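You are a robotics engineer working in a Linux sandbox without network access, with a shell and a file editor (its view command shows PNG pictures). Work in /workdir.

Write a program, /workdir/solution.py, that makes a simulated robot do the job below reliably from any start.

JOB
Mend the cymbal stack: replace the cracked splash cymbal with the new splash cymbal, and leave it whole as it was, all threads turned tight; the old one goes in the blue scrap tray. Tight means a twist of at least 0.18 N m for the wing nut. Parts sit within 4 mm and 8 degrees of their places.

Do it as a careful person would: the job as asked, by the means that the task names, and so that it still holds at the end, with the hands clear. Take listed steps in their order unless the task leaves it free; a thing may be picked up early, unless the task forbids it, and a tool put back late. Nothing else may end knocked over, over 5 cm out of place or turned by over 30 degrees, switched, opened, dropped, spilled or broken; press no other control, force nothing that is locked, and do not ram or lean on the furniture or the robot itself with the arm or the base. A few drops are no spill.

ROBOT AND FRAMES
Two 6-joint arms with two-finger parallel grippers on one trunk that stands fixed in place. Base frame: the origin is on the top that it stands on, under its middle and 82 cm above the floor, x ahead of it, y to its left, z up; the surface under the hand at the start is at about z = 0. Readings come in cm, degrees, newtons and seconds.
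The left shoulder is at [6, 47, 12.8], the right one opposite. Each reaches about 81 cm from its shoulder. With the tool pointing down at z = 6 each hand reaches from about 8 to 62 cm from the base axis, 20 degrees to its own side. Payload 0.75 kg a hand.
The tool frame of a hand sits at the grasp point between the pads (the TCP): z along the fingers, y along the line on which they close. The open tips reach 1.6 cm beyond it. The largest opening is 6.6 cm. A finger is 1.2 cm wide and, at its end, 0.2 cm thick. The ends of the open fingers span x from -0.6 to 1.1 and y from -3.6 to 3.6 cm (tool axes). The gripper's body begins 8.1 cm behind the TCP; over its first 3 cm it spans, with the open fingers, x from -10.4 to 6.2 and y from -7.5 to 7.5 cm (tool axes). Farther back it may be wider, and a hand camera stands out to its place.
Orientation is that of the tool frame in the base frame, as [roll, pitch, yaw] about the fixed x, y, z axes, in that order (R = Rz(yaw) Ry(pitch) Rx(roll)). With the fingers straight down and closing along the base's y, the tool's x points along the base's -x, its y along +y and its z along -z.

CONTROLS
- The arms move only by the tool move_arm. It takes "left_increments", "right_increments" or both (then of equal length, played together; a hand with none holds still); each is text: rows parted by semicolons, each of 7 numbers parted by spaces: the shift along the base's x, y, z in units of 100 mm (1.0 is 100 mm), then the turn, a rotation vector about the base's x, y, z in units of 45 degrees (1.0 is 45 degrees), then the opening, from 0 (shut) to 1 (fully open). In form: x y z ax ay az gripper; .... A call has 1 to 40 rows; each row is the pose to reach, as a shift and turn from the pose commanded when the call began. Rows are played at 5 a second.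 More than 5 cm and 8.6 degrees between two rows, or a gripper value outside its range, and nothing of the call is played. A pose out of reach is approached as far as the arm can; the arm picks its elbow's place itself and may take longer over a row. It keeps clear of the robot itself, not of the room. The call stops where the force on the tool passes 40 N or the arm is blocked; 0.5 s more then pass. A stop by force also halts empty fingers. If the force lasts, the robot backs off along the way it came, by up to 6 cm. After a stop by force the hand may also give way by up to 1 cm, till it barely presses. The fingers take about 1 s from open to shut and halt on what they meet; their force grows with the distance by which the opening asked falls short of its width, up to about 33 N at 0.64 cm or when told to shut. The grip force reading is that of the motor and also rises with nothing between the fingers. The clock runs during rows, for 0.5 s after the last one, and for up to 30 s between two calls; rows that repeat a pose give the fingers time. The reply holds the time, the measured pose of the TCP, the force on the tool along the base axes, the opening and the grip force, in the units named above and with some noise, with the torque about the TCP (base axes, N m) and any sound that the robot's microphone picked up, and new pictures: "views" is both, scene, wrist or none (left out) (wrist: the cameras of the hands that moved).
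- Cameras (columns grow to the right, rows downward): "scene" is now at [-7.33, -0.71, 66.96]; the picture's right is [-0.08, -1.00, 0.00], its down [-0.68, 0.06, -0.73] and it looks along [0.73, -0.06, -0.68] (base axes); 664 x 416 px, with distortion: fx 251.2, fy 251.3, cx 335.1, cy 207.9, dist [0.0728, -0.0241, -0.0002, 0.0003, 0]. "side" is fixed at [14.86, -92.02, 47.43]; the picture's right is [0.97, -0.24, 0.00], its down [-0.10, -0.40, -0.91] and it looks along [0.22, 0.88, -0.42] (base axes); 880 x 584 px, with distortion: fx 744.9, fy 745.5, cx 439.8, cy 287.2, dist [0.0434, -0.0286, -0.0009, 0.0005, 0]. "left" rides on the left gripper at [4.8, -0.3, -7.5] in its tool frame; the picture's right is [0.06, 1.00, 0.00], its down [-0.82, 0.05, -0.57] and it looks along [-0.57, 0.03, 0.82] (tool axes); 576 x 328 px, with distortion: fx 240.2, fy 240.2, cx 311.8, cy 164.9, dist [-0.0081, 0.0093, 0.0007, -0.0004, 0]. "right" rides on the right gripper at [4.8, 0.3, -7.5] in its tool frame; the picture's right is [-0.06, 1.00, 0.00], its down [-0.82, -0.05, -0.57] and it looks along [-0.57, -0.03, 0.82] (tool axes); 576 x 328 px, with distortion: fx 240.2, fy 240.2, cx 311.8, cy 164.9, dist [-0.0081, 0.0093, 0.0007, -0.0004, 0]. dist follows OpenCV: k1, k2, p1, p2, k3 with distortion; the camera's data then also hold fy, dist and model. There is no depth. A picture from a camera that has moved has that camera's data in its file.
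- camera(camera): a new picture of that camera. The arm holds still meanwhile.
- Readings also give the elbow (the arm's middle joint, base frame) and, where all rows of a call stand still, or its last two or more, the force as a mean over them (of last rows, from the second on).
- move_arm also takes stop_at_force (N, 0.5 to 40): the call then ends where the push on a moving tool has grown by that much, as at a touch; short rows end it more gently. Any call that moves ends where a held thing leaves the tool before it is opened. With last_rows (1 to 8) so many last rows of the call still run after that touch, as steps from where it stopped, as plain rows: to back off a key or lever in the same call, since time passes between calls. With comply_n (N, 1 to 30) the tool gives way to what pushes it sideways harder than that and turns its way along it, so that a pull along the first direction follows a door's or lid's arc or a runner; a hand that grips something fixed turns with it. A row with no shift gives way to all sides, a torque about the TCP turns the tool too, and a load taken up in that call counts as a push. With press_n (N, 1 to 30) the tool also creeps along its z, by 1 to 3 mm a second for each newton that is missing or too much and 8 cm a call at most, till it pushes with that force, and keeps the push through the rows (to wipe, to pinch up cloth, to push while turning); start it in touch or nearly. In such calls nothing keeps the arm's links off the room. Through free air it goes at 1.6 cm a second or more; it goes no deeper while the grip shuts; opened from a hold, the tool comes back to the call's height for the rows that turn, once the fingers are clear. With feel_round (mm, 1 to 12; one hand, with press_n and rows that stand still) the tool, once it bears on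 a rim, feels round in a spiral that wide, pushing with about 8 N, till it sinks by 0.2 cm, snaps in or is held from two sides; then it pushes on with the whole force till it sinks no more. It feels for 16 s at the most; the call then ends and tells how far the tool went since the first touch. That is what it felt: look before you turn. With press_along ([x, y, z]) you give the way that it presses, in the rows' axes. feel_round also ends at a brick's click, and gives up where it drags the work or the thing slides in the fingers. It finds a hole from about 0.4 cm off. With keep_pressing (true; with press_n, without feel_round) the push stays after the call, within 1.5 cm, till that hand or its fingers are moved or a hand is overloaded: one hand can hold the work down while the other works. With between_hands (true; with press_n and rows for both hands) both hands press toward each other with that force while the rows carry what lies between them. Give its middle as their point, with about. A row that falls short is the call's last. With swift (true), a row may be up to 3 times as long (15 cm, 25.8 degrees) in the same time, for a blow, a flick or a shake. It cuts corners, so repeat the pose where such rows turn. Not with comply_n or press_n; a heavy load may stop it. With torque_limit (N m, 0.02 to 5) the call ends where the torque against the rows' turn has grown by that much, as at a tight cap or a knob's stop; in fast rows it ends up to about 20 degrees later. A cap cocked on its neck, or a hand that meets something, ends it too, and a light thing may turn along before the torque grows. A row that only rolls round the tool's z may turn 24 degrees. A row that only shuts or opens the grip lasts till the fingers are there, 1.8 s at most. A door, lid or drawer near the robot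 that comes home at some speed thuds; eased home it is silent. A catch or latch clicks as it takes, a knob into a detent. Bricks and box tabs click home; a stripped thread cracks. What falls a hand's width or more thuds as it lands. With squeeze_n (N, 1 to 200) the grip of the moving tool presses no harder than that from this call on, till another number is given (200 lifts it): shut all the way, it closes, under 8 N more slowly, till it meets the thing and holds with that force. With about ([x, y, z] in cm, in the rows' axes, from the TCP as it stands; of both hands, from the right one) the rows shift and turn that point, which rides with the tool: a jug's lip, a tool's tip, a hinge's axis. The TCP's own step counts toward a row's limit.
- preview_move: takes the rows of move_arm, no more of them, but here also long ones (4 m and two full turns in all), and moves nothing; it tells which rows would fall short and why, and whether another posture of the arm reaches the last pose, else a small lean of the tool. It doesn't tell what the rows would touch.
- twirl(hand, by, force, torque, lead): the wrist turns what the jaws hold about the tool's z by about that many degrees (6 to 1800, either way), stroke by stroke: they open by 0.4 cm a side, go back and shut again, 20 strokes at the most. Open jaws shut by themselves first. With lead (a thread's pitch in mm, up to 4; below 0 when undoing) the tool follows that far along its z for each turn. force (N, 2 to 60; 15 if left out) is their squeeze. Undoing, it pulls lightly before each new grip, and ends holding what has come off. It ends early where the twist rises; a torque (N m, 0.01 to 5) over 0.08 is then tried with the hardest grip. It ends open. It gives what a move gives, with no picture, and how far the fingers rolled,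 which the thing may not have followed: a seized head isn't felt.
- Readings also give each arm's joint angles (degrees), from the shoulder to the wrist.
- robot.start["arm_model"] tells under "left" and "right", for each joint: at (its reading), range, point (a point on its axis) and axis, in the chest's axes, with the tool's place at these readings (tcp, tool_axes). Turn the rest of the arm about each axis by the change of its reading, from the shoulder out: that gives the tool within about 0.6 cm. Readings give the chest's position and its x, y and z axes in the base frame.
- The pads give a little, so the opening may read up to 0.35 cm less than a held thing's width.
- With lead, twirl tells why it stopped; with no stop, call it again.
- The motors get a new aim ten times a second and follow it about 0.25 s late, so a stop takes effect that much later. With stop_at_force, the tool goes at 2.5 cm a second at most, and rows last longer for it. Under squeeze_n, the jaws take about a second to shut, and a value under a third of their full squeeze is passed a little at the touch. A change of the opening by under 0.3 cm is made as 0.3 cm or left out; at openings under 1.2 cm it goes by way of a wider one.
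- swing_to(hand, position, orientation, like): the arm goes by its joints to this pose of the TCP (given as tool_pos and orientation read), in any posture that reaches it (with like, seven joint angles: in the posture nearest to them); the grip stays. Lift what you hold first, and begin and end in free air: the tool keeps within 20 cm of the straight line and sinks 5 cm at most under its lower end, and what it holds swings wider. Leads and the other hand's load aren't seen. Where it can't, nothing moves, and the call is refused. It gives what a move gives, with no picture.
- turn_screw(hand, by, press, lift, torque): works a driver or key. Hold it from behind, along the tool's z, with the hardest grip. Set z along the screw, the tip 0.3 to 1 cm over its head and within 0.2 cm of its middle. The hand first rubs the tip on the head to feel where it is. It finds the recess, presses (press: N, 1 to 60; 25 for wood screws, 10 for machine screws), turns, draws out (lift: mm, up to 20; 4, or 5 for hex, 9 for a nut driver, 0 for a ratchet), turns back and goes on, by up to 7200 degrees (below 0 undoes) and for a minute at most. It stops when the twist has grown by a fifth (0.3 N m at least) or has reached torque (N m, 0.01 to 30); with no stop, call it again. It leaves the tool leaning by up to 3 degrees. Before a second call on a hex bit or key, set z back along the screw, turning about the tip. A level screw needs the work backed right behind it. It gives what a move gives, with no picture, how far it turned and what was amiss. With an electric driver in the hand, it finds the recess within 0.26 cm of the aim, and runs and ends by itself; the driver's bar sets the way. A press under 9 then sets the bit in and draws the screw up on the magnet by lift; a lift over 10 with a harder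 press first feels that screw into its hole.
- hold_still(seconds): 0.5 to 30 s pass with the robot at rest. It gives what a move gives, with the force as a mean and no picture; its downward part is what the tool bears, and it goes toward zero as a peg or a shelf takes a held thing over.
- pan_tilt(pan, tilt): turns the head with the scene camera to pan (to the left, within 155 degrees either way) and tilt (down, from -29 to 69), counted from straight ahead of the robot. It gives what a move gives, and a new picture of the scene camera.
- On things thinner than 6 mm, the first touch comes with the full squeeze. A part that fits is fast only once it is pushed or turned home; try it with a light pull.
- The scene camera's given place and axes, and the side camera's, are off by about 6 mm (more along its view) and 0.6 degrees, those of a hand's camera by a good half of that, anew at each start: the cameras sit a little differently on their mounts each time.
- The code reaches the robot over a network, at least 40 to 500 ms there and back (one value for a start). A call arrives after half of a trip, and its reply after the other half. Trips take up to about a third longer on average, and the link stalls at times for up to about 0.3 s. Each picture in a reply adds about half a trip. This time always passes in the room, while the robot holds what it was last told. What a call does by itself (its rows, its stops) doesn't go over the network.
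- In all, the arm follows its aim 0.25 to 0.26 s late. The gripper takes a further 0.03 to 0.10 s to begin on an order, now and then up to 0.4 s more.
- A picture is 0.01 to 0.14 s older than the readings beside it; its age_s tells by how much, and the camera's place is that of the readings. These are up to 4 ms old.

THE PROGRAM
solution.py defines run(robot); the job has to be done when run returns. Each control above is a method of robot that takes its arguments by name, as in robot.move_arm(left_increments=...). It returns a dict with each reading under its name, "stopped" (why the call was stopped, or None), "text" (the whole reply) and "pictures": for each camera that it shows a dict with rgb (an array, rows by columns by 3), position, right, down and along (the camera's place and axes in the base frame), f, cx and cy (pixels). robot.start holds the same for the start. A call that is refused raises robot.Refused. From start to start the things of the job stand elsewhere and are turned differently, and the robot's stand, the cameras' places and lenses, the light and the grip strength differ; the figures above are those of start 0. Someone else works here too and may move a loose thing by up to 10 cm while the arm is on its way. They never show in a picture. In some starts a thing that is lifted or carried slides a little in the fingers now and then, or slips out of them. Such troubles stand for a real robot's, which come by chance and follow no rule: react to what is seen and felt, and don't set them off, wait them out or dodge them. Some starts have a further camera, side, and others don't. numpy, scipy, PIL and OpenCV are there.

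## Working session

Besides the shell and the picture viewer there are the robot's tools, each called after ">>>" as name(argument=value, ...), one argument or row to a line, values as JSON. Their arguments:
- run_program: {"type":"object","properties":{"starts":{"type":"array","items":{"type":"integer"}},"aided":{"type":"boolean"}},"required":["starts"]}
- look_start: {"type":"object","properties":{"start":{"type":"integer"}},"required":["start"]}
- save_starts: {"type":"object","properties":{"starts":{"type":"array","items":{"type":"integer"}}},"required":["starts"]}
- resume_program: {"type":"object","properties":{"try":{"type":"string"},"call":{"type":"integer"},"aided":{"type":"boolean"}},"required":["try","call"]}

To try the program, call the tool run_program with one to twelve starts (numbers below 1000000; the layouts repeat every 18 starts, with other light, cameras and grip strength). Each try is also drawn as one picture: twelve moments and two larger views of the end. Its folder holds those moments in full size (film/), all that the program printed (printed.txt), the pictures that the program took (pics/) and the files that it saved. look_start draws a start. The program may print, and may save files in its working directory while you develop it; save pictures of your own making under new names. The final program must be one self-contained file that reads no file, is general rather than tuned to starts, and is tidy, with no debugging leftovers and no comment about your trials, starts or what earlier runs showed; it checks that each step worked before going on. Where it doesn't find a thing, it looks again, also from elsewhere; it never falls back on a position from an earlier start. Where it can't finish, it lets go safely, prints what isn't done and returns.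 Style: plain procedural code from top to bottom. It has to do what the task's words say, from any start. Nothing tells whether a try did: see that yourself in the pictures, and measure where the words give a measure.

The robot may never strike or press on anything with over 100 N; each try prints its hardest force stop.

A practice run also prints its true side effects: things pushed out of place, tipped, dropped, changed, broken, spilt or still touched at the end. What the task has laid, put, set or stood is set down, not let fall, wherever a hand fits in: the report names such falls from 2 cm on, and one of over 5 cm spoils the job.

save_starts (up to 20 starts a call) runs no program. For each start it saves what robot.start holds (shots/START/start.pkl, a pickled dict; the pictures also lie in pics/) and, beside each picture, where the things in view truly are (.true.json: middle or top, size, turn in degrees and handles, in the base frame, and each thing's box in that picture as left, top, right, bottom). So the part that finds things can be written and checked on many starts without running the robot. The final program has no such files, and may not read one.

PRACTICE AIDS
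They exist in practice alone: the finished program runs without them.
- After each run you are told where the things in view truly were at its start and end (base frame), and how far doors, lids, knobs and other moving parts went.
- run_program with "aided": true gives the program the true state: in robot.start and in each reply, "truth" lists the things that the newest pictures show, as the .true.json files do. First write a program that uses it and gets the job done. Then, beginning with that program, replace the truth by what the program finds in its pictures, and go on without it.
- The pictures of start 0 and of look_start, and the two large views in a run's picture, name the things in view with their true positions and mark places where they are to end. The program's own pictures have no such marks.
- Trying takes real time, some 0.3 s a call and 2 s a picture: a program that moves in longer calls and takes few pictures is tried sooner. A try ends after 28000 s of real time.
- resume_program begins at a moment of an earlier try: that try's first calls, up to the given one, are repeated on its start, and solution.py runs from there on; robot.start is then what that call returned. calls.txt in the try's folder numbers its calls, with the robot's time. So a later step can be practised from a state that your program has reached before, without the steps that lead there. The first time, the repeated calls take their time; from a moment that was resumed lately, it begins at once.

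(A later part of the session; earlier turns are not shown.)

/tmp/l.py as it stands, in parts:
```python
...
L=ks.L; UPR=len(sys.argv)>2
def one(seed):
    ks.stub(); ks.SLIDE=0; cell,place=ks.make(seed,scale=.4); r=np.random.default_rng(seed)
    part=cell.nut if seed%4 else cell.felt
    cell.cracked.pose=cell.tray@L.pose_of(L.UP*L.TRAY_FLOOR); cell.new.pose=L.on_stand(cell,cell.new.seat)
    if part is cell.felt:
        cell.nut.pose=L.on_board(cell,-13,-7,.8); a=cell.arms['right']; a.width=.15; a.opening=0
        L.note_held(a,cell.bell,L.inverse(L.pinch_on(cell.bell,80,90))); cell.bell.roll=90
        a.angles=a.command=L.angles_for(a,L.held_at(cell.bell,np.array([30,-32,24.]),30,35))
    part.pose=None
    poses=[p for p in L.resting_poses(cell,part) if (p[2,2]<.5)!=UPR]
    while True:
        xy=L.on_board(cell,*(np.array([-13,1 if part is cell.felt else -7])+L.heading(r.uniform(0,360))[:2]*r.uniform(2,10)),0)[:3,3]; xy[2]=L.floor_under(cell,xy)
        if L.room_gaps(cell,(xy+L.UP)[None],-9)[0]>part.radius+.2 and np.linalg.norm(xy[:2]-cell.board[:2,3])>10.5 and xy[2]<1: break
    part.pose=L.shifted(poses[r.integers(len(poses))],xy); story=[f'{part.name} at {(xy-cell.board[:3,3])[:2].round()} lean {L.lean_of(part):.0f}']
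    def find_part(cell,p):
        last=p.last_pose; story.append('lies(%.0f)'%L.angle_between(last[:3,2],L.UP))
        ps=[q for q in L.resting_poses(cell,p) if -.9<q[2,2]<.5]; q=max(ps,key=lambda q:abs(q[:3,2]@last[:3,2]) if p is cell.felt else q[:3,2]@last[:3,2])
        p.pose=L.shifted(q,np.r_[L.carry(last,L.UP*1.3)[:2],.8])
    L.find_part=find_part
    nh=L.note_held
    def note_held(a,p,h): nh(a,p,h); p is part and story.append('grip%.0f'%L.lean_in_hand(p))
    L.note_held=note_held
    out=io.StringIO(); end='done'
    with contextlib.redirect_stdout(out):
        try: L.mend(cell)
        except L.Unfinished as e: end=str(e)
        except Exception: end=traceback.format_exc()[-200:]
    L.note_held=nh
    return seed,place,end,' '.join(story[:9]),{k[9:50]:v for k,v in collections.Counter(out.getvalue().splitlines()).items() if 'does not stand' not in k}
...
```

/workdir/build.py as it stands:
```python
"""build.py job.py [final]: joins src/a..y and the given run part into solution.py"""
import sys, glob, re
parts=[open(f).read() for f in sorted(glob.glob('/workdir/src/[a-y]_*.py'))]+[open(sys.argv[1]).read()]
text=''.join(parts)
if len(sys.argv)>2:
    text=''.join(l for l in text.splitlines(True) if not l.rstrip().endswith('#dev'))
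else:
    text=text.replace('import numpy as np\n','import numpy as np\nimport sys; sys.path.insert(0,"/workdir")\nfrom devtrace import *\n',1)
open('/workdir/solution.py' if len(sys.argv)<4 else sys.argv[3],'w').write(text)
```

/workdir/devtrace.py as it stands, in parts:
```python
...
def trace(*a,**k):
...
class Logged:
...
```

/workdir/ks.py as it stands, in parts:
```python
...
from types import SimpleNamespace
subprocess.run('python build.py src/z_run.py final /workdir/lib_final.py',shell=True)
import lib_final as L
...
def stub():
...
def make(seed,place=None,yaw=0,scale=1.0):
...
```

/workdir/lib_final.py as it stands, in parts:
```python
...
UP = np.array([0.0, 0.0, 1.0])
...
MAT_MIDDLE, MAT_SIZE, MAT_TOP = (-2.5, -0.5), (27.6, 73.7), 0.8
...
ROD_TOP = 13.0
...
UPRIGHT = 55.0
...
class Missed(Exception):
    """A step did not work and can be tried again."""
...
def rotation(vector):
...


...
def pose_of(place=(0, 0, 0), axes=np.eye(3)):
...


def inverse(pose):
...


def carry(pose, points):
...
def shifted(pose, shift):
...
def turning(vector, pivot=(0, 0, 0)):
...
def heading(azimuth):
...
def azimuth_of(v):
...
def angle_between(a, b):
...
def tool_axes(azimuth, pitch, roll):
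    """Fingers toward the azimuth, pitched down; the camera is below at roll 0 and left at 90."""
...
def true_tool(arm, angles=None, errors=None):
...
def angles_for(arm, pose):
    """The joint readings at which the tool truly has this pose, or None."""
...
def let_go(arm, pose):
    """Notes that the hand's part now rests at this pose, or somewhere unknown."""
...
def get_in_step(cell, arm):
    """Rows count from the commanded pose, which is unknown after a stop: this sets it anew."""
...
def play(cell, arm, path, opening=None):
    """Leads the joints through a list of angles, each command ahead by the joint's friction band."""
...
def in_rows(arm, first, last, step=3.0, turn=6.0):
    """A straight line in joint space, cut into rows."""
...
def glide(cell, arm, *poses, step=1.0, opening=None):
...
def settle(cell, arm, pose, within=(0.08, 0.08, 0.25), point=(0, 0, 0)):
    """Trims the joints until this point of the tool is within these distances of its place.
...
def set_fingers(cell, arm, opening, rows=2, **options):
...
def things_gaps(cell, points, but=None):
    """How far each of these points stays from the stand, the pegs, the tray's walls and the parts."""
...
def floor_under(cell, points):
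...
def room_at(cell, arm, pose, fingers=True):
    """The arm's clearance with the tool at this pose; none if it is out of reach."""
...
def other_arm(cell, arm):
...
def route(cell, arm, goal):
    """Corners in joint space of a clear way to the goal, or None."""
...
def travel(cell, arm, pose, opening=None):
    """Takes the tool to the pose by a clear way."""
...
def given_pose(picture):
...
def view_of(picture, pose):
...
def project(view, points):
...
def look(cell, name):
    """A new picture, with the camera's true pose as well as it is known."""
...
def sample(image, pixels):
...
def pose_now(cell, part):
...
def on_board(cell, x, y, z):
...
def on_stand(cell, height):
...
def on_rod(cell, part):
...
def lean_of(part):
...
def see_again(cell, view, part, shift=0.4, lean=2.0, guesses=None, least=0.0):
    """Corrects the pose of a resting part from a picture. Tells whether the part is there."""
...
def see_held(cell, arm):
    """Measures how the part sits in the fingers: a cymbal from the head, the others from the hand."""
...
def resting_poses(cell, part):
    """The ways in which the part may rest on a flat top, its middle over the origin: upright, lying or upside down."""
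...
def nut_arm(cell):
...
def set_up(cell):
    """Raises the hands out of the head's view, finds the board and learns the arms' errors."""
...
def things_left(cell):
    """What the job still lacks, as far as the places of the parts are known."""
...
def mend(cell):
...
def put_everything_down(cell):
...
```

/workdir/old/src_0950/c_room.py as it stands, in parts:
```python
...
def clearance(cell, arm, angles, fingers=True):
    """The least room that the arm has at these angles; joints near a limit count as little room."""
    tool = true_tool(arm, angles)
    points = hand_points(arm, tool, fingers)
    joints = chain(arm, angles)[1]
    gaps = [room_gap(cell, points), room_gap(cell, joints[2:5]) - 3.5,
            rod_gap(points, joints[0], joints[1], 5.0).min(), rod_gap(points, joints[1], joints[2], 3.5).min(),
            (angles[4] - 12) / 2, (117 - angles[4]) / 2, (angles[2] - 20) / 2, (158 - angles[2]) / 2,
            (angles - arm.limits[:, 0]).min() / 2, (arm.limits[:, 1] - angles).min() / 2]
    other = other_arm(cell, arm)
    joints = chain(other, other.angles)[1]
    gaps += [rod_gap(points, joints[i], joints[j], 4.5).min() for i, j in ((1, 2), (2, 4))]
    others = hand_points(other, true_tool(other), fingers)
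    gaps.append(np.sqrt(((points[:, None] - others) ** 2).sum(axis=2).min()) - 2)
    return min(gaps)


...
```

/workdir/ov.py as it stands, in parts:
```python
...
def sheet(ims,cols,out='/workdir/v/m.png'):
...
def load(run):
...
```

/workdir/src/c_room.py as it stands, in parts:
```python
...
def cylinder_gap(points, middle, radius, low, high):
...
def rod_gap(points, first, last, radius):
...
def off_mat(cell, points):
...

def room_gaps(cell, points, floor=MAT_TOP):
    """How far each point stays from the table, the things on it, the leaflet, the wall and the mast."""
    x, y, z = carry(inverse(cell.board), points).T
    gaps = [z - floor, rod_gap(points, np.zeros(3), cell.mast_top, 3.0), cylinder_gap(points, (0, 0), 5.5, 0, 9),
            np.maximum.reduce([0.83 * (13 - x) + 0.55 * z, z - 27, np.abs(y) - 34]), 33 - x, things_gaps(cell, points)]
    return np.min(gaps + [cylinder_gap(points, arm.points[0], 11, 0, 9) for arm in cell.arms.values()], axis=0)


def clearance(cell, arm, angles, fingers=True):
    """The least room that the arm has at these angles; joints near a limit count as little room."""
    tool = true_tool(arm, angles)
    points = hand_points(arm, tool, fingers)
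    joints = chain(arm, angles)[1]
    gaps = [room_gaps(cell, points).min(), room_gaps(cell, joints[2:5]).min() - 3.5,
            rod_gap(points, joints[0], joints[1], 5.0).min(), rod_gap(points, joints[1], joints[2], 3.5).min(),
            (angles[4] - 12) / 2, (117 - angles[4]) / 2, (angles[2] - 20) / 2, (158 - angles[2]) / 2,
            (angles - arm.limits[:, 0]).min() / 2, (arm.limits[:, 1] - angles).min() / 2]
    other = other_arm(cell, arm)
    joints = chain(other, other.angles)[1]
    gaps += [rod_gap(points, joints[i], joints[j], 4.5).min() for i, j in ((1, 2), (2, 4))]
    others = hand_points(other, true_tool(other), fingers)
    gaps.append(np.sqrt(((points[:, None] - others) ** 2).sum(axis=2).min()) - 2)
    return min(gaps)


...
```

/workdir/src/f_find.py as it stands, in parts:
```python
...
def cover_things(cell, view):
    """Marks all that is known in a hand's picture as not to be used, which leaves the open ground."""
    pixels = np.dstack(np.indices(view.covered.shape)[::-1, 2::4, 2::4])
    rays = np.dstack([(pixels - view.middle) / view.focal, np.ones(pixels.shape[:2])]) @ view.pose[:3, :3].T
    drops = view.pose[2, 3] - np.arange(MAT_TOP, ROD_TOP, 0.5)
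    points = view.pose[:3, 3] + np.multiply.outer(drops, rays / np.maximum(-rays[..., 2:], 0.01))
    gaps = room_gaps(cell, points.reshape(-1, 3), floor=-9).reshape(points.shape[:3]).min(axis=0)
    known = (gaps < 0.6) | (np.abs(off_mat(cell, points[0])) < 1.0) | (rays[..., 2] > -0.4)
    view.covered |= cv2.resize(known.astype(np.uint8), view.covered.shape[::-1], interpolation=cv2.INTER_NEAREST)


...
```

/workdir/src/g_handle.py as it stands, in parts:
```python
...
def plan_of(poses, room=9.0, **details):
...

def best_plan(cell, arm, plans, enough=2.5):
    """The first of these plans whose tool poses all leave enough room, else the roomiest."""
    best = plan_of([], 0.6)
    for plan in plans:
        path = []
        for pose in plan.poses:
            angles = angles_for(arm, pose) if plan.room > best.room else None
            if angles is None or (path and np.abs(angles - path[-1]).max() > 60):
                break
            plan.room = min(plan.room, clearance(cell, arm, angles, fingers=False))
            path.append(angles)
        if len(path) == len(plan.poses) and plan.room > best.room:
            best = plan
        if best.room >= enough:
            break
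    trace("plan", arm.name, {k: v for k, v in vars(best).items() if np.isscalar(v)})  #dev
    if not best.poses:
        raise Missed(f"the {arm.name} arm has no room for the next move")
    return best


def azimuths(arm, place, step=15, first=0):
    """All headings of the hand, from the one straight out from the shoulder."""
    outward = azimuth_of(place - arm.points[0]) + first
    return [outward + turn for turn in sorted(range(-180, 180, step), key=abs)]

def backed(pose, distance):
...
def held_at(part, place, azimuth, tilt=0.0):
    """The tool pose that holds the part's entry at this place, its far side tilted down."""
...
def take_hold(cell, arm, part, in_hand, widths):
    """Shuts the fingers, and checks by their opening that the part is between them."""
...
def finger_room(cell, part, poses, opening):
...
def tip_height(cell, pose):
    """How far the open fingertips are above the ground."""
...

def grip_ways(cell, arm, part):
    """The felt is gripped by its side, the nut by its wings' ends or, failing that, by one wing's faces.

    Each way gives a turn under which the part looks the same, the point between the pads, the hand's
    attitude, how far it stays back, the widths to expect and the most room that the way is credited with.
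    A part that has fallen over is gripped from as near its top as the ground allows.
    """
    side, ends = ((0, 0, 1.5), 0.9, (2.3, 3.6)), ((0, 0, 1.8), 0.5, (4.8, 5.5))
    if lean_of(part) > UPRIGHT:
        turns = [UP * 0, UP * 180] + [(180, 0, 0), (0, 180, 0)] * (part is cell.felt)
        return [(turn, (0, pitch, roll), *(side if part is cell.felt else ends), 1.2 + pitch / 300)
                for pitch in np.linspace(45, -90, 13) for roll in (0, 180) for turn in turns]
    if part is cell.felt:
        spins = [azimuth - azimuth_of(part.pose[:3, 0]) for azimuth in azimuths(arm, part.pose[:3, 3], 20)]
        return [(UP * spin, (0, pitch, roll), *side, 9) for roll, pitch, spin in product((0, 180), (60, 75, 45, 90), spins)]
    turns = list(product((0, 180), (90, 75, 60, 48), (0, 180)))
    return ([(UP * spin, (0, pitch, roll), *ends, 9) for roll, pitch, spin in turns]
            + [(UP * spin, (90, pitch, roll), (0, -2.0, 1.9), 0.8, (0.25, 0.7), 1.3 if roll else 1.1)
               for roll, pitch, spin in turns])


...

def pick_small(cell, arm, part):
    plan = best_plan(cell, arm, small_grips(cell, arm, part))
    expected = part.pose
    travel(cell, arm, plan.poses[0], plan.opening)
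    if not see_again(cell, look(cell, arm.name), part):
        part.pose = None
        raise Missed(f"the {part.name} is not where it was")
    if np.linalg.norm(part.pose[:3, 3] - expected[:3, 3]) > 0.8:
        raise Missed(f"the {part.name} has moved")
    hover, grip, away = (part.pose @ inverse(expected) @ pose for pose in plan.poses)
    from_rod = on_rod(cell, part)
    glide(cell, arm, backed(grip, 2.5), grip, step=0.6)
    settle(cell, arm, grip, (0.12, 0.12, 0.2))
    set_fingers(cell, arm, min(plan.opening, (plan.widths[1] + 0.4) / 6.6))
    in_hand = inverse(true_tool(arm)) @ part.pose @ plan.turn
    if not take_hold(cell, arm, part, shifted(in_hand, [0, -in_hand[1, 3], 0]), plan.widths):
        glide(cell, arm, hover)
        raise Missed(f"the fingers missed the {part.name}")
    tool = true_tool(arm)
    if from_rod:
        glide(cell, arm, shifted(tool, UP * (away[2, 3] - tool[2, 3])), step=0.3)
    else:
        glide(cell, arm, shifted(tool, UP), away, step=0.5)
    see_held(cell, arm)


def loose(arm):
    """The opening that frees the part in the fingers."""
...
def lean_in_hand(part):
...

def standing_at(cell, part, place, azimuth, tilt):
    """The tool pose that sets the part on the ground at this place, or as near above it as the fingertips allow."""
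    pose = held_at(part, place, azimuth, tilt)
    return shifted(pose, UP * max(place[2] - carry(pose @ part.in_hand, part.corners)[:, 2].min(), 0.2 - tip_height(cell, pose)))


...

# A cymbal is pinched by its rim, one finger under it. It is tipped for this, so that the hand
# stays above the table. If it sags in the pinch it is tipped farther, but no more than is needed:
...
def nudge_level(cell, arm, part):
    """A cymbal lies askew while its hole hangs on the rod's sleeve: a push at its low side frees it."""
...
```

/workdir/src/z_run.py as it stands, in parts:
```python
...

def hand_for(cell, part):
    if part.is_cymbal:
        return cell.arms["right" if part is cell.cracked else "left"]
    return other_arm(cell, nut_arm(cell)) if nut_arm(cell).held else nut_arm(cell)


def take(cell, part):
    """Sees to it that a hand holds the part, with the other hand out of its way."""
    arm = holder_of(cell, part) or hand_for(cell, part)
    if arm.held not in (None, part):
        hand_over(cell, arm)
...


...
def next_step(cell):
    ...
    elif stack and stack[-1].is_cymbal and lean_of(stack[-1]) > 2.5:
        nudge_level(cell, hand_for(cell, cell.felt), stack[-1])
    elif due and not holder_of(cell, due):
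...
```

```bash
cd /workdir && python - <<'E'
p='src/g_handle.py'; s=open(p).read()
s=s.replace('''def best_plan(cell, arm, plans, enough=2.5):
    """The first''','''def roomiest(cell, arm, plans, enough):
    """The first''')
s=s.replace('''            break
    trace("plan", arm.name''','''            break
    return best


def best_plan(cell, arm, plans, enough=2.5):
    best = roomiest(cell, arm, plans, enough)
    trace("plan", arm.name''')
a=s.index('def grip_ways'); b=s.index('def pick_small')
s=s[:a]+'''# A grip names the point between the pads, how far the hand stays back from it, and the widths to expect.
FELT_SIDE, WING_ENDS = ((0, 0, 1.5), 0.9, (2.3, 3.6)), ((0, 0, 1.8), 0.5, (4.8, 5.5))
WING_FACES, CROSSWISE = ((0, -2.0, 1.9), 0.8, (0.25, 0.7)), ((0, 0, 1.3), 0.9, (1.5, 3.6))


def grip_ways(cell, arm, part):
    """Ways to grip the felt or the nut: the part's turn, the hand's attitude, the grip and the most room it counts for.

    A part that has fallen over is gripped from as near its top as may be, or else crosswise.
    """
    if lean_of(part) > UPRIGHT:
        level, grip = turning((0, -lean_of(part), 0)), FELT_SIDE if part is cell.felt else WING_ENDS
        turns = list(product(range(45, 136, 15), (0, 180)))
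        return ([(level, (180, pitch, roll), grip, 1.4 - pitch / 300) for pitch, roll in turns]
                + [(level, (90, pitch, roll), CROSSWISE, 0.9) for pitch, roll in turns])
    if part is cell.felt:
        spins = [azimuth - azimuth_of(part.pose[:3, 0]) for azimuth in azimuths(arm, part.pose[:3, 3], 20)]
        return [(turning(UP * spin), (0, pitch, roll), FELT_SIDE, 9)
                for roll, pitch, spin in product((0, 180), (60, 75, 45, 90), spins)]
    turns = list(product((0, 180), (90, 75, 60, 48), (np.eye(4), turning(UP * 180))))
    return ([(turn, (0, pitch, roll), WING_ENDS, 9) for roll, pitch, turn in turns]
            + [(turn, (90, pitch, roll), WING_FACES, 1.3 if roll else 1.1) for roll, pitch, turn in turns])


def small_grips(cell, arm, part):
    outward = azimuth_of(cell.board[:3, 3] - arm.points[0])
    for margin, (turn, attitude, (middle, back, widths), merit) in product((1.6, 0.8), grip_ways(cell, arm, part)):
        spin = turn if lean_of(part) <= UPRIGHT else np.eye(4)
        pose = part.pose @ backed(pose_of(carry(spin, middle), turn[:3, :3] @ tool_axes(*attitude)), back)
        pose = shifted(pose, UP * np.clip(0.25 - tip_height(cell, pose), 0, 0.8))
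        away = shifted(pose, UP * (ROD_TOP + 2.5 - part.pose[2, 3])) if on_rod(cell, part) else backed(shifted(pose, UP), 5)
        past_rod = pose_of(on_stand(cell, ROD_TOP + 5)[:3, 3] + 3 * heading(outward), tool_axes(outward, *attitude[1:]))
        opening = min(1.0, (widths[1] + margin) / 6.6)
        room = min(merit, 2 * margin, 1.5 + room_at(cell, arm, past_rod, fingers=False),
                   finger_room(cell, part, [pose, backed(pose, 2), backed(pose, 4)], opening))
        yield plan_of([backed(pose, 5), pose, away], room, spin=spin, opening=opening, widths=widths)


'''+s[b:]
s=s.replace('''    in_hand = inverse(true_tool(arm)) @ part.pose @ plan.turn
    if not take_hold(cell, arm, part, shifted(in_hand, [0, -in_hand[1, 3], 0]), plan.widths):
''','''    in_hand, middle = inverse(true_tool(arm)) @ part.pose @ plan.spin, UP * part.height / 2
    if part is cell.felt and in_hand[2, 2] > 0:
        in_hand = in_hand @ turning((0, 180, 0), middle)
    if not take_hold(cell, arm, part, shifted(in_hand, carry(in_hand, middle) * [0, -1, 0]), plan.widths):
''')
a=s.index('def standing_at'); b=s.index('# A cymbal is pinched')
s=s[:a]+'''def grounded(cell, part, pose):
    """The tool pose that sets the part, turned as in this pose, on the ground, or as near it as the fingertips allow."""
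    tool, lowest = pose @ inverse(part.in_hand), carry(pose, part.corners)[:, 2].min()
    return shifted(tool, UP * max(pose[2, 3] - lowest, 0.2 - tip_height(cell, tool)))


def parking_poses(cell, arm):
    """Poses in which to set the held part down, each with the most room that it counts for.

    A part that is held askew goes to the open table, as upright as may be or with its top toward the arm.
    """
    part = arm.held
    if lean_in_hand(part) > UPRIGHT:
        spot = on_board(cell, 0, 48 * arm.side, 0)[:3, 3]
        for tilt, azimuth, spin in product((12, 25, 40, 90, 114, 180), azimuths(arm, spot, 30, 180), (0, 180)):
            yield pose_of(spot) @ turning(UP * azimuth) @ turning((0, tilt, 0)) @ turning(UP * spin), 1.6 - tilt / 300
        return
    for y in (1, -7, 6) if part is cell.felt else (-7, 6.5, 1):
        spot = on_board(cell, -13, y, MAT_TOP)[:3, 3]
        for azimuth in azimuths(arm, spot):
            yield held_at(part, spot, azimuth) @ part.in_hand, 2 * things_gaps(cell, part.hull + spot).min()


def park(cell, arm):
    """Stands the nut or the felt on the mat in front of the stack."""
    part, plans = arm.held, []
    for rest, room in parking_poses(cell, arm):
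        pose = grounded(cell, part, rest)
        room = min(room, finger_room(cell, part, [shifted(pose, UP * 0.3)], loose(arm)))
        plans.append(plan_of([shifted(pose, UP * 4), pose, backed(pose, 5)], room, rest=rest))
    plan = best_plan(cell, arm, plans)
    travel(cell, arm, plan.poses[0])
    see_held(cell, arm)
    pose = grounded(cell, part, plan.rest)
    glide(cell, arm, shifted(pose, UP * 0.5))
    settle(cell, arm, shifted(pose, UP * 0.5), (0.3, 0.3, 0.2))
    glide(cell, arm, shifted(pose, -UP * 0.15), step=0.2)
    release_small(cell, arm, plan.rest[2, 3])


def release_small(cell, arm, height):
    part, tool = arm.held, true_tool(arm)
    pose = tool @ part.in_hand
    stands = angle_between(pose[:3, 2], UP) < UPRIGHT
    let_go(arm, pose_of([*pose[:2, 3], height], rotation(UP * azimuth_of(pose[:3, 0]))) if stands else None)
    set_fingers(cell, arm, loose(arm))
    glide(cell, arm, backed(tool, 5), step=0.7)
    if stands and not see_again(cell, look(cell, arm.name), part):
        part.pose = None
        raise Missed(f"the {part.name} did not stay where it was set")
    if stands and abs(part.pose[2, 3] - height) < 0.5:
        part.pose[2, 3] = height


'''+s[b:]
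open(p,'w').write(s)
p='src/z_run.py'; s=open(p).read()
a=s.index('def hand_for'); b=s.index('def take(')
s=s[:a]+'''def free_hands(cell):
    return [arm for arm in (nut_arm(cell), other_arm(cell, nut_arm(cell))) if not arm.held]


def hand_for(cell, part):
    if part.is_cymbal:
        return cell.arms["right" if part is cell.cracked else "left"]
    if on_rod(cell, part):
        return free_hands(cell)[0]
    return max(free_hands(cell), key=lambda arm: min(1.3, roomiest(cell, arm, small_grips(cell, arm, part), 1.3).room))


'''+s[b:]
s=s.replace("nudge_level(cell, hand_for(cell, cell.felt), stack[-1])","nudge_level(cell, free_hands(cell)[0], stack[-1])")
open(p,'w').write(s)
p='/tmp/l.py'; s=open(p).read()
s=s.replace("p.pose=L.shifted(q,np.r_[L.carry(last,L.UP*1.3)[:2],.8])","ps=[x for x in L.resting_poses(cell,p) if x[2,2]<-.9]; q=max(ps,key=lambda q:abs(q[:3,1]@last[:3,1])) if last[2,2]<-.9 else q; xy=L.carry(last,L.UP*1.3); xy[2]=L.floor_under(cell,xy); p.pose=L.shifted(q,xy)")
open(p,'w').write(s)
E
(time python /tmp/l.py 60) 2>&1 | cut -c1-190 | tail -30
```

```text
13 (38.3, -10) too many steps went wrong wing nut at [-14.  -8.] lean 180 grip180 lies(180) grip165 lies(180) grip165 lies(180) grip165 lies(180) {}
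18 (28.3, 0) too many steps went wrong wing nut at [-19.  -3.] lean 180 grip165 lies(180) grip150 lies(114) grip99 lies(90) grip114 lies(90) {}
22 (33.3, -5) too many steps went wrong wing nut at [-15.  -4.] lean 180 grip150 lies(114) grip99 lies(90) grip99 lies(90) grip99 lies(90) {}
23 (33.3, 5) too many steps went wrong wing nut at [-11.  -5.] lean 114 grip107 lies(90) grip99 lies(90) grip99 lies(90) grip99 lies(90) {}
25 (38.3, -10) too many steps went wrong wing nut at [-12.  -5.] lean 114 grip113 lies(90) grip99 lies(90) grip99 lies(90) grip99 lies(90) {}
26 (38.3, 10) too many steps went wrong wing nut at [-17.  -7.] lean 114 grip111 lies(90) grip99 lies(90) grip99 lies(90) grip99 lies(90) {}
27 (38.3, -5) too many steps went wrong wing nut at [-9. -7.] lean 114 {'the right arm has no room for the next mo': 16}
29 (33.3, 5) too many steps went wrong wing nut at [-17.  -7.] lean 114 grip111 lies(90) grip99 lies(90) grip99 lies(90) grip99 lies(90) {}
31 (38.3, -10) too many steps went wrong wing nut at [-11.  -9.] lean 114 grip113 lies(90) grip99 lies(90) grip99 lies(90) grip99 lies(90) {}
33 (38.3, -5) too many steps went wrong wing nut at [-19.  -5.] lean 180 grip150 lies(180) grip165 lies(180) grip165 lies(180) grip165 lies(180) {}
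35 (33.3, 5) too many steps went wrong wing nut at [-16.  -2.] lean 180 grip150 lies(114) grip99 lies(90) grip99 lies(90) grip99 lies(90) {}
37 (38.3, -10) too many steps went wrong wing nut at [-15.  -2.] lean 180 grip135 lies(114) grip99 lies(90) grip99 lies(90) grip99 lies(90) {}
38 (38.3, 10) too many steps went wrong wing nut at [-17.  -7.] lean 114 grip111 lies(90) grip99 lies(90) grip99 lies(90) grip99 lies(90) {}
39 (38.3, -5) too many steps went wrong wing nut at [-19.  -7.] lean 180 grip165 lies(180) grip165 lies(180) grip165 lies(180) grip165 lies(180) {}
41 (33.3, 5) too many steps went wrong wing nut at [-5. -9.] lean 180 {'the left arm has no room for the next mov': 16}
42 (28.3, 0) too many steps went wrong wing nut at [-19.  -0.] lean 180 grip165 lies(180) grip150 lies(114) grip99 lies(90) grip114 lies(90) {}
44 (38.3, 10) too many steps went wrong red felt at [-10.   4.] lean 90 grip90 {'the left arm has no room for the next mov': 17}
46 (33.3, -5) too many steps went wrong wing nut at [-11.  -8.] lean 114 grip111 lies(90) grip99 lies(90) grip99 lies(90) grip99 lies(90) {}
47 (33.3, 5) too many steps went wrong wing nut at [-16.  -6.] lean 114 grip99 lies(90) grip99 lies(90) grip99 lies(90) grip99 lies(90) {}
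50 (38.3, 10) too many steps went wrong wing nut at [-22. -10.] lean 180 grip135 lies(114) grip99 lies(90) grip99 lies(90) grip99 lies(90) {}
51 (38.3, -5) too many steps went wrong wing nut at [-9. -9.] lean 114 grip107 lies(90) grip99 lies(90) grip99 lies(90) grip99 lies(90) {}
53 (33.3, 5) too many steps went wrong wing nut at [-18.   1.] lean 114 grip99 lies(90) grip99 lies(90) grip99 lies(90) grip99 lies(90) {}
54 (28.3, 0) too many steps went wrong wing nut at [-12.  -1.] lean 114 grip113 lies(90) grip114 lies(90) grip114 lies(90) grip114 lies(90) {}
58 (33.3, -5) too many steps went wrong wing nut at [-16.   2.] lean 180 grip150 lies(114) grip99 lies(90) grip99 lies(90) grip99 lies(90) {}
59 (33.3, 5) done wing nut at [-20. -12.] lean 114 grip69 grip0 grip30 {'the right arm has no room for the next mo': 1}
Counter({(False, 4): 26, (True, 2): 17, (True, 3): 8, (True, 1): 4, (True, 4): 2, (False, 0): 2, (False, 1): 1})

real	6m48.151s
user	13m16.711s
sys	0m0.286s
```

```bash
cd /workdir && cat > /tmp/g.py <<'E'
import sys; sys.path.insert(0,'/workdir')
import ks, numpy as np
L=ks.L; ks.stub()
for seed in (0,1,2):
  cell,place=ks.make(seed,scale=.3); arm=cell.arms['left']; part=cell.nut
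  for x in (30,38,46):
    spot=np.array([x,cell.board[1,3]+48,0]); out=L.azimuth_of(spot-arm.points[0]); row=[]
    for t in (180,150,120,90,60,-60,-90,-120,-150):
        q=[p for p in L.resting_poses(cell,part) if -.9<p[2,2]<.5][0]
        part.pose=L.pose_of(spot)@L.turning(L.UP*(out+t))@q
        p=L.roomiest(cell,arm,L.small_grips(cell,arm,part),1.3)
        row.append(round(L.angle_between(part.pose[:3,2],-p.poses[1][:3,2])) if p.poses else 0)
    print(place,x,row)
E
python /tmp/g.py 2>&1 | tail -12 | cut -c1-200
```

```text
(28.3, 0) 30 [99, 99, 69, 69, 69, 69, 84, 69, 99]
(28.3, 0) 38 [99, 69, 69, 69, 69, 84, 69, 69, 69]
(28.3, 0) 46 [99, 69, 69, 69, 69, 99, 84, 84, 69]
(38.3, -10) 30 [99, 99, 69, 69, 69, 69, 69, 69, 99]
(38.3, -10) 38 [99, 69, 69, 69, 69, 84, 84, 69, 69]
(38.3, -10) 46 [99, 69, 69, 69, 69, 69, 84, 69, 69]
(38.3, 10) 30 [99, 84, 69, 69, 69, 69, 69, 69, 84]
(38.3, 10) 38 [99, 69, 69, 69, 69, 69, 84, 84, 69]
(38.3, 10) 46 [99, 69, 69, 69, 69, 84, 69, 84, 69]
```

View /workdir/start0/pics/000_scene.png

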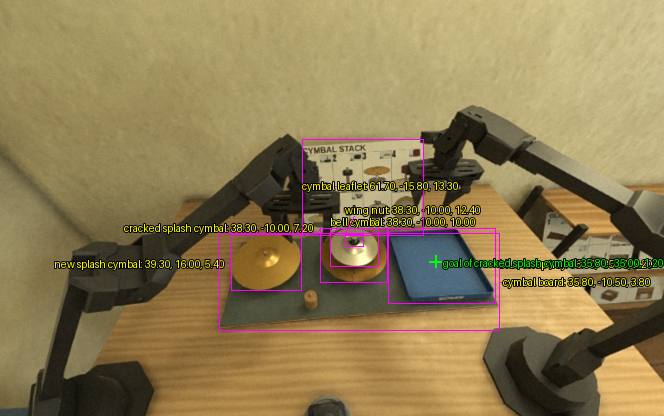

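```bash
cd /workdir && cat > /tmp/t.py <<'E'
import sys; sys.path.insert(0,'/workdir')
from ov import *
ims=[]
for k in range(18):
    st=pickle.load(open(f'shots/{k}/start.pkl','rb')); p=st['pictures']['scene']; v=view_of(p,given_pose(p))
    X,Y=np.meshgrid(np.arange(90,-10,-.6),np.arange(85,-85,-.6),indexing='ij')
    im=(sample(v.shade,project(v,np.dstack([X,Y,0*X])))*255).astype(np.uint8)[:,:,::-1].copy()
    for y in (60,40,0,-40,-60): im[::3,int((85-y)/.6)]=(255,0,255)
    for x in (20,40,60): im[int((90-x)/.6),::3]=(255,0,255)
    ims.append(im)
sheet(ims,5)
E
python /tmp/t.py
```

```text
(no output)
```

View /workdir/v/m.png

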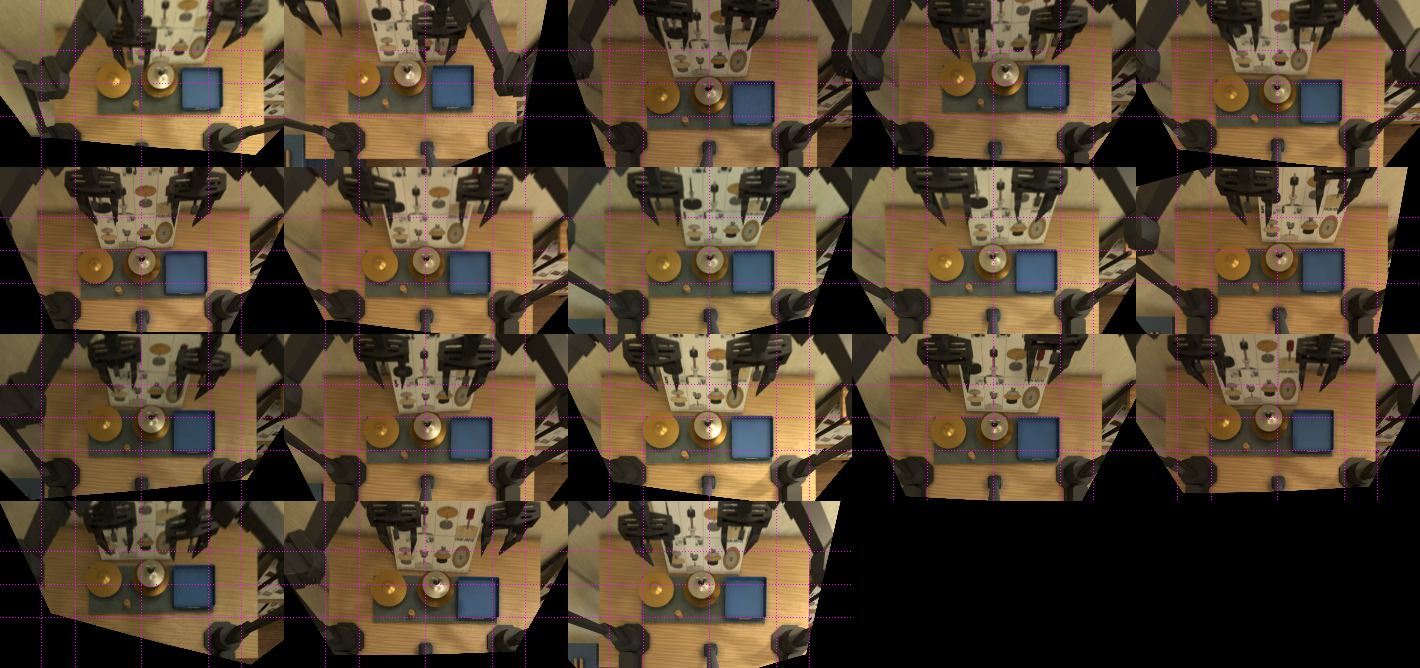

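```bash
cd /workdir; sed -i 's/spot = on_board(cell, 0, 48 \* arm.side, 0)/spot = on_board(cell, 5, 48 * arm.side, 0)/; s/azimuths(arm, spot, 30, 180), (0, 180))/azimuths(arm, spot, 30, 105), (0, 180))/; s/or with its top toward the arm\./or with its top to the side./' src/g_handle.py; (time python /tmp/l.py 60) 2>&1 | cut -c1-190 | tail -20
```

```text
27 (38.3, -5) too many steps went wrong wing nut at [-9. -7.] lean 114 {'the right arm has no room for the next mo': 16}
41 (33.3, 5) too many steps went wrong wing nut at [-5. -9.] lean 180 {'the left arm has no room for the next mov': 16}
44 (38.3, 10) too many steps went wrong red felt at [-10.   4.] lean 90 grip90 {'the left arm has no room for the next mov': 17}
Counter({(True, 3): 24, (True, 2): 20, (True, 4): 9, (True, 1): 4, (False, 0): 2, (False, 1): 1})

real	1m49.681s
user	3m35.422s
sys	0m0.099s
```

```bash
cd /workdir && cat > /tmp/l2.py <<'E'
import sys; sys.argv=['x','0']; exec(open('/tmp/l.py').read().split('R=Pool')[0])
rb=ks.real_best; n=[0]
def dbg(cell,arm,plans,enough=2.5):
    plans=list(plans)
    try: return rb(cell,arm,plans,enough)
    except L.Missed:
        n[0]+=1
        if n[0]==1:
            print(sys._getframe(2).f_code.co_name,arm.held.in_hand.round(2),arm.width,file=sys.stderr)
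            for pl in plans[72:96:3]: print([float(round(L.room_at(cell,arm,q,False),1)) for q in pl.poses],round(pl.room,1),pl.poses[1][:3,3],pl.poses[1][2,:3],file=sys.stderr)
        raise
ks.real_best=dbg
one(44)
E
python /tmp/l2.py 2>&1 | tail -20 | cut -c1-200
```

```text
park [[ 0.71 -0.71  0.   -0.  ]
 [-0.   -0.    1.   -1.2 ]
 [-0.71 -0.71 -0.    0.9 ]
 [ 0.    0.    0.    1.  ]] 2.55
[0.0, 0.0, 0.0] 1.3 [42.69 58.76  6.42] [-0.71  0.    0.71]
[-0.1, 0.5, -4.2] -0.1 [44.47 59.28  2.34] [ 0.71 -0.   -0.71]
[0.0, 0.0, 0.0] 1.3 [43.88 59.43  6.42] [-0.71  0.    0.71]
[4.5, 0.5, 4.1] 0.5 [42.64 58.68  2.34] [ 0.71 -0.   -0.71]
[0.0, 0.0, 0.0] 1.3 [43.16 56.9   6.42] [-0.71  0.    0.71]
[3.7, 0.5, 2.0] 0.5 [45.07 57.46  2.34] [ 0.71 -0.   -0.71]
[0.0, 0.0, 0.0] 1.3 [45.22 58.05  6.42] [-0.71  0.    0.71]
[1.6, 0.5, 2.8] 0.5 [43.25 56.85  2.34] [ 0.71 -0.   -0.71]
```

```bash
cd /workdir && python - <<'E'
p='src/c_room.py'; s=open(p).read()
a=s.index('def room_gaps'); b=s.index('def clearance')
s=s[:a]+'''def obstacle_gaps(cell, points):
    """How far each point stays from the things on the table, the leaflet, the wall, the mast and the arms' feet."""
    x, y, z = carry(inverse(cell.board), points).T
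    gaps = [things_gaps(cell, points), np.maximum.reduce([0.83 * (13 - x) + 0.55 * z, z - 27, np.abs(y) - 34]), 33 - x,
            rod_gap(points, np.zeros(3), cell.mast_top, 3.0), cylinder_gap(points, (0, 0), 5.5, 0, 9)]
    return np.min(gaps + [cylinder_gap(points, arm.points[0], 11, 0, 9) for arm in cell.arms.values()], axis=0)


def room_gap(cell, points):
    return min(obstacle_gaps(cell, points).min(), (points[:, 2] - MAT_TOP * (off_mat(cell, points) < 4)).min())


'''+s[b:]
s=s.replace("gaps = [room_gaps(cell, points).min(), room_gaps(cell, joints[2:5]).min() - 3.5,","gaps = [room_gap(cell, points), room_gap(cell, joints[2:5]) - 3.5,")
open(p,'w').write(s)
p='src/f_find.py'; s=open(p).read()
s=s.replace("room_gaps(cell, points.reshape(-1, 3), floor=-9)","obstacle_gaps(cell, points.reshape(-1, 3))")
open(p,'w').write(s)
p='/tmp/l.py'; s=open(p).read()
s=s.replace("L.room_gaps(cell,(xy+L.UP)[None],-9)","L.obstacle_gaps(cell,(xy+L.UP)[None])")
open(p,'w').write(s)
E
(time python /tmp/l.py 60) 2>&1 | cut -c1-190 | tail -10; ./mk; python chk.py | tail
```

```text
27 (38.3, -5) too many steps went wrong wing nut at [-9. -7.] lean 114 {'the right arm has no room for the next mo': 16}
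41 (33.3, 5) too many steps went wrong wing nut at [-5. -9.] lean 180 {'the left arm has no room for the next mov': 16}
Counter({(True, 3): 25, (True, 2): 21, (True, 4): 8, (True, 1): 4, (False, 0): 2})

real	1m34.021s
user	3m5.023s
sys	0m0.129s
undefined in see_nut_on_rod {'note'}
undefined in turn_nut {'trace'}
undefined in draw_off_nut {'trace'}
undefined in nut_is_firm {'trace'}
undefined in where {'trace', 'truth_of'}
undefined in set_up {'resumed', 'trace'}
undefined in next_step {'trace', 'checkpoint'}
undefined in attempt {'trace'}
undefined in run {'Logged'}
lines 2014 long [374, 532, 999, 1055, 1145, 1553, 1741, 1871, 1884, 1944] True
```

>>> resume_program(
  try="065_start114",
  call=149,
  aided=true,
)

```text
start 114: the program ran to its end; ended at 1790 s after 558 calls; force stops 0; side effects: none; picture: runs/068_start114/film.png
truly, at the start (base frame, cm): new splash cymbal middle [29.3, 26.0, 5.4], turned -90.0 degrees; bell cymbal middle [28.3, 0.0, 10.0], turned -90.0 degrees; wing nut middle [28.3, 0.0, 12.4], turned -90.0 degrees; cracked splash cymbal middle [28.3, 0.0, 7.2], turned -90.0 degrees; scrap top [25.8, -25.0, 1.2], turned -90.0 degrees; blue scrap tray middle [25.8, -25.0, 2.2], turned -90.0 degrees; cymbal stand middle [28.3, 0.0, 6.9], turned -90.0 degrees; cymbal leaflet middle [51.3, -0.6, 13.3], turned -89.0 degrees; cymbal board middle [25.8, -0.5, 3.8], turned -90.0 degrees
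truly, at the end (base frame, cm): new splash cymbal middle [28.2, 0.1, 7.2], turned -65.0 degrees; bell cymbal middle [28.2, -0.1, 10.0], turned -78.0 degrees; wing nut middle [28.3, 0.0, 12.3], turned 116.0 degrees; cracked splash cymbal middle [27.3, -25.0, 2.4], turned -59.0 degrees; scrap top [25.8, -25.0, 1.2], turned -90.0 degrees; blue scrap tray middle [25.8, -25.0, 2.2], turned -90.0 degrees
Done: the new splash is on the stack, the wing nut is tight, the cracked splash is in the tray.
```

```bash
cd /workdir; ./tr 068_start114 "STEP|MISSED|LOST|plan|shut wing|guesses|NOTE.*wing|held change" 190 | awk '$1<170 || ($1>300 && $1<420)' | head -70
```

```text
149 t336 STEP ['cracked', 'felt', 'bell'] lost ['nut'] held [None, None]
153 t344 NOTE again nut true [-13.4  -5.    2.2] tilt 180 yaw -168.00 err [13.92  4.63  9.82]
153 t344 guesses [(0.39, [-13.2, -4.5, 0.8], 0), (0.39, [-12.6, -5.4, 2.5], 114), (0.38, [-12.9, -4.5, 0.8], 0), (0.37, [-12.4, -5.3, 2.5], 114)]
155 t362 guesses [(0.72, [-13.3, -4.5, 2.5], 114), (0.68, [-13.3, -4.4, 2.5], 114), (0.67, [-13.5, -4.8, 3.5], 180), (0.66, [-13.2, -4.8, 3.5], 180)]
155 t362 NOTE again nut true [-13.4  -5.    2.2] tilt 180 yaw -168.00 err [ 0.08 -0.08 -0.06]
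155 t362 STEP ['cracked', 'felt', 'bell'] lost [] held [None, None]
156 t375 plan left {'room': (1.9604976721708574), 'azimuth': -120, 'pitch': 18, 'roll': 90}
164 t396 STEP ['cracked', 'felt'] lost [] held ['bell', None]
164 t396 plan left {'room': (4.213125372349893)}
167 t410 plan right {'room': 3.2, 'opening': 0.787878787878788}
302 t717 NOTE again nut true [-13.4  -5.    2.2] tilt 180 yaw -168.00 err [ 0.12 -0.15  0.03]
305 t724 shut nut 2.79 29.00
307 t727 NOTE held nut true [-13.7  -5.1   7.9] tilt 179 yaw -168.00 err [ 0.1  -0.09  0.  ]
307 t727 held change [-0.14 -0.03  0.03 -0.35 -1.43  0.47]
307 t727 STEP ['new', 'felt', 'bell'] lost [] held ['nut', None]
307 t727 plan left {'room': 1.0}
310 t741 NOTE held nut true [ 4.9 47.9  5.4] tilt 177 yaw -163.00 err [-0.42  0.04 -0.03]
310 t741 held change [ 0.04 -0.   -0.03  0.21 -2.43 -0.38]
314 t749 STEP ['new', 'felt', 'bell'] lost ['nut'] held [None, None]
317 t756 NOTE again nut true [ 4.8 47.9  1.4] tilt 180 yaw -164.00 err [ -4.8  -47.9   10.97]
317 t756 guesses [(0.96, [4.8, 47.9, 2.7], 180), (0.95, [4.8, 47.9, 2.7], 180), (0.94, [4.8, 47.9, 2.7], 180), (0.93, [4.8, 47.9, 2.7], 180)]
319 t778 guesses [(0.98, [4.8, 47.9, 2.7], 180), (0.98, [4.8, 47.9, 2.7], 180), (0.95, [4.8, 47.9, 2.7], 180), (0.92, [4.8, 47.9, 2.7], 180)]
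319 t778 NOTE again nut true [ 4.8 47.9  1.4] tilt 180 yaw -164.00 err [-0.47  0.   -0.08]
319 t778 STEP ['new', 'felt', 'bell'] lost [] held [None, None]
319 t778 plan left {'room': 1.25, 'opening': 1.0}
321 t792 NOTE again nut true [ 4.8 47.9  1.4] tilt 180 yaw -164.00 err [-0.43 -0.   -0.09]
326 t801 shut nut 5.10 29.30
328 t804 NOTE held nut true [ 3.8 51.3  6. ] tilt 179 yaw -164.00 err [-0.51  0.08 -0.1 ]
328 t804 held change [-0.09 -0.02 -0.08 -0.17 -0.24  0.02]
328 t804 STEP ['new', 'felt', 'bell'] lost [] held ['nut', None]
328 t804 plan left {'room': (1.276825249055284)}
331 t813 NOTE held nut true [ 6.  47.   5.7] tilt 90 yaw 47.00 err [-0.48  0.04 -0.04]
331 t813 held change [-0.01 -0.01  0.02  3.35  0.05  3.49]
335 t821 STEP ['new', 'felt', 'bell'] lost ['nut'] held [None, None]
338 t828 NOTE again nut true [ 6.7 46.5  1.1] tilt 114 yaw 46.00 err [ -6.7  -46.5   11.27]
338 t828 guesses [(0.89, [5.6, 47.3, 1.7], 114), (0.82, [5.6, 47.3, 1.7], 114), (0.81, [5.9, 47.5, 1.7], 114), (0.8, [5.6, 47.3, 1.7], 114)]
340 t853 guesses [(0.87, [5.6, 47.3, 1.7], 114), (0.85, [5.7, 47.3, 1.7], 114), (0.82, [5.6, 47.4, 1.7], 114), (0.82, [5.9, 47.5, 1.7], 114)]
340 t853 NOTE again nut true [ 6.7 46.5  1.1] tilt 114 yaw 46.00 err [-0.51  0.04 -0.08]
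340 t853 STEP ['new', 'felt', 'bell'] lost [] held [None, None]
340 t853 plan left {'room': 0.9, 'opening': 0.787878787878788}
342 t868 NOTE again nut true [ 6.7 46.5  1.1] tilt 114 yaw 46.00 err [-0.35  0.11 -0.2 ]
346 t875 shut nut 3.00 29.10
348 t879 NOTE held nut true [ 4.7 44.1  5.8] tilt 97 yaw 37.00 err [-0.25  0.41 -0.28]
348 t879 held change [ 0.03 -0.01  0.7   5.35  9.02 -5.58]
348 t879 STEP ['new', 'felt', 'bell'] lost [] held ['nut', None]
348 t879 plan left {'room': 1.3}
352 t892 NOTE held nut true [ 5.2 49.4  6.1] tilt 84 yaw -169.00 err [-0.45 -0.03 -0.06]
352 t892 held change [ 0.16 -0.09 -0.15  8.78  3.39 -0.89]
356 t899 STEP ['new', 'felt', 'bell'] lost ['nut'] held [None, None]
359 t906 NOTE again nut true [ 4.5 49.8  1.1] tilt 114 yaw -169.00 err [ -4.5  -49.8   11.27]
359 t906 guesses [(0.62, [4.1, 48.6, 1.7], 114), (0.6, [4.4, 48.3, 1.7], 114), (0.52, [2.0, 49.5, 2.7], 180), (0.5, [-2.6, 37.8, 1.7], 114)]
361 t932 guesses [(0.62, [4.7, 48.6, 1.7], 114), (0.55, [4.1, 48.5, 1.7], 114), (0.5, [3.8, 50.3, 1.7], 114), (0.47, [3.2, 50.1, 0.0], 0)]
361 t932 NOTE again nut true [ 4.5 49.8  1.1] tilt 114 yaw -169.00 err [-0.43  0.01 -0.26]
361 t932 STEP ['new', 'felt', 'bell'] lost [] held [None, None]
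361 t932 plan left {'room': 0.9, 'opening': 0.787878787878788}
363 t948 NOTE again nut true [ 4.5 49.8  1.1] tilt 114 yaw -169.00 err [-0.5  -0.02 -0.05]
369 t958 shut nut 2.43 29.30
371 t962 NOTE held nut true [ 7.1 50.5  6.3] tilt 99 yaw -171.00 err [-0.55  0.12 -0.42]
371 t962 held change [ -0.3    0.18   0.95 -15.71  -6.06  -7.51]
371 t962 STEP ['new', 'felt', 'bell'] lost [] held ['nut', None]
371 t962 plan left {'room': 1.3}
373 t964 NOTE held nut true [ 4.8 49.   6. ] tilt 92 yaw -163.00 err [-0.61  0.15 -0.5 ]
373 t964 held change [-0.    0.01  0.03 -0.55 -1.45 -0.06]
377 t972 STEP ['new', 'felt', 'bell'] lost ['nut'] held [None, None]
379 t975 NOTE again nut true [ 4.3 49.6  1.1] tilt 114 yaw -164.00 err [ -4.3  -49.6   11.27]
379 t975 guesses [(0.62, [4.3, 48.2, 1.7], 114), (0.5, [4.0, 48.2, 1.7], 114), (0.49, [3.4, 49.7, 0.0], 0), (0.48, [-2.1, 37.7, 1.7], 114)]
381 t1000 guesses [(0.67, [4.6, 48.2, 1.7], 114), (0.44, [4.0, 48.2, 1.7], 114), (0.44, [3.4, 49.7, 0.0], 0), (0.44, [4.0, 50.2, 1.7], 114)]
381 t1000 NOTE again nut true [ 4.3 49.6  1.1] tilt 114 yaw -164.00 err [-0.53 -0.03 -0.1 ]
381 t1000 STEP ['new', 'felt', 'bell'] lost [] held [None, None]
381 t1000 plan left {'room': 1.0999999999999999, 'opening': 1.0}
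```

```bash
cd /workdir && sed -i 's/UP \* np.clip(0.25 - tip_height(cell, pose), 0, 0.8))/UP * max(0, 0.25 - tip_height(cell, pose)))/' src/g_handle.py && cat mx build.py x20.py | head -70
```

```text
#!/bin/bash
# mx xN.py: dev build with an experiment's run()
cd /workdir; python - "$1" <<'PY'
import sys
open('/tmp/job.py','w').write(open('xt.py').read()+open('src/z_run.py').read().split('def run(')[0]+open(sys.argv[1]).read())
PY
python build.py /tmp/job.py && python -c "import ast;ast.parse(open('solution.py').read())" && python -m pyflakes solution.py 2>/dev/null | grep -v "devtrace\|may be undefined"
exit 0
"""build.py job.py [final]: joins src/a..y and the given run part into solution.py"""
import sys, glob, re
parts=[open(f).read() for f in sorted(glob.glob('/workdir/src/[a-y]_*.py'))]+[open(sys.argv[1]).read()]
text=''.join(parts)
if len(sys.argv)>2:
    text=''.join(l for l in text.splitlines(True) if not l.rstrip().endswith('#dev'))
else:
    text=text.replace('import numpy as np\n','import numpy as np\nimport sys; sys.path.insert(0,"/workdir")\nfrom devtrace import *\n',1)
open('/workdir/solution.py' if len(sys.argv)<4 else sys.argv[3],'w').write(text)
def run(robot):
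    robot = Logged(robot)
    cell = SimpleNamespace(robot=robot, setbacks=0)
    set_up(cell); take_readings(cell, robot.start)
    arm=cell.arms['left']; nut=cell.nut
    rows=[r for r in __import__('pickle').load(open('/tmp/rows.pkl','rb'))]
    prev=np.zeros(7)
    for r in rows[:12]:
        d=r-prev; prev=r
        rep=take_readings(cell,robot.move_arm(left_increments=' '.join('%.4f'%v for v in d),views='wrist'))
        t=truth_of('wing nut'); tool=true_tool(arm)
        trace('ROW',tool[:3,3],arm.width,rep['left_gripper_force'],carry(inverse(tool),np.array(t['centre'])),t['tilt'],rep['stopped'])
        if not arm.held: break
```

```bash
cd /workdir && cat > x21.py <<'E'
def run(robot):
    global travel
    robot = Logged(robot)
    cell = SimpleNamespace(robot=robot, setbacks=0)
    set_up(cell)
    rng=np.random.default_rng(int(abs(robot.start['pictures']['scene']['f'])*1e4)%100000)
    real=travel; todo=[(rng.choice(['nut','nut','felt']),rng.choice(['park','put_on_rod']),rng.uniform(.1,.85))] if robot.start['time_s']<1 else []
    def dropping(cell,arm,pose,opening=None):
        if todo and arm.held is getattr(cell,todo[0][0]) and sys._getframe(1).f_code.co_name==todo[0][1]:
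            what=todo.pop()
            if not arm.in_step: get_in_step(cell,arm)
            corners=route(cell,arm,angles_for(arm,pose))
            path=sum((in_rows(arm,a,b,2.0) for a,b in zip([arm.angles]+corners,corners)),[])
            k=max(1,int(len(path)*what[2])); play(cell,arm,path[:k])
            trace('DROP',*what,carry(inverse(cell.board),pose_now(cell,arm.held)[:3,3]))
            part=arm.held; o=loose(arm); let_go(arm,None); set_fingers(cell,arm,o,rows=6); play(cell,arm,path[k:],0.0)
            part.last_pose=true_tool(arm)@part.in_hand
            raise Missed('dropped on purpose')
        return real(cell,arm,pose,opening)
    travel=dropping
    try:
        mend(cell)
        print("Done")
    except Unfinished as trouble:
        put_everything_down(cell)
        print(f"Stopped, because {trouble}. Not done: {'; '.join(things_left(cell)) or 'the last check'}.")
E
./mx x21.py
```

```text
(no output)
```

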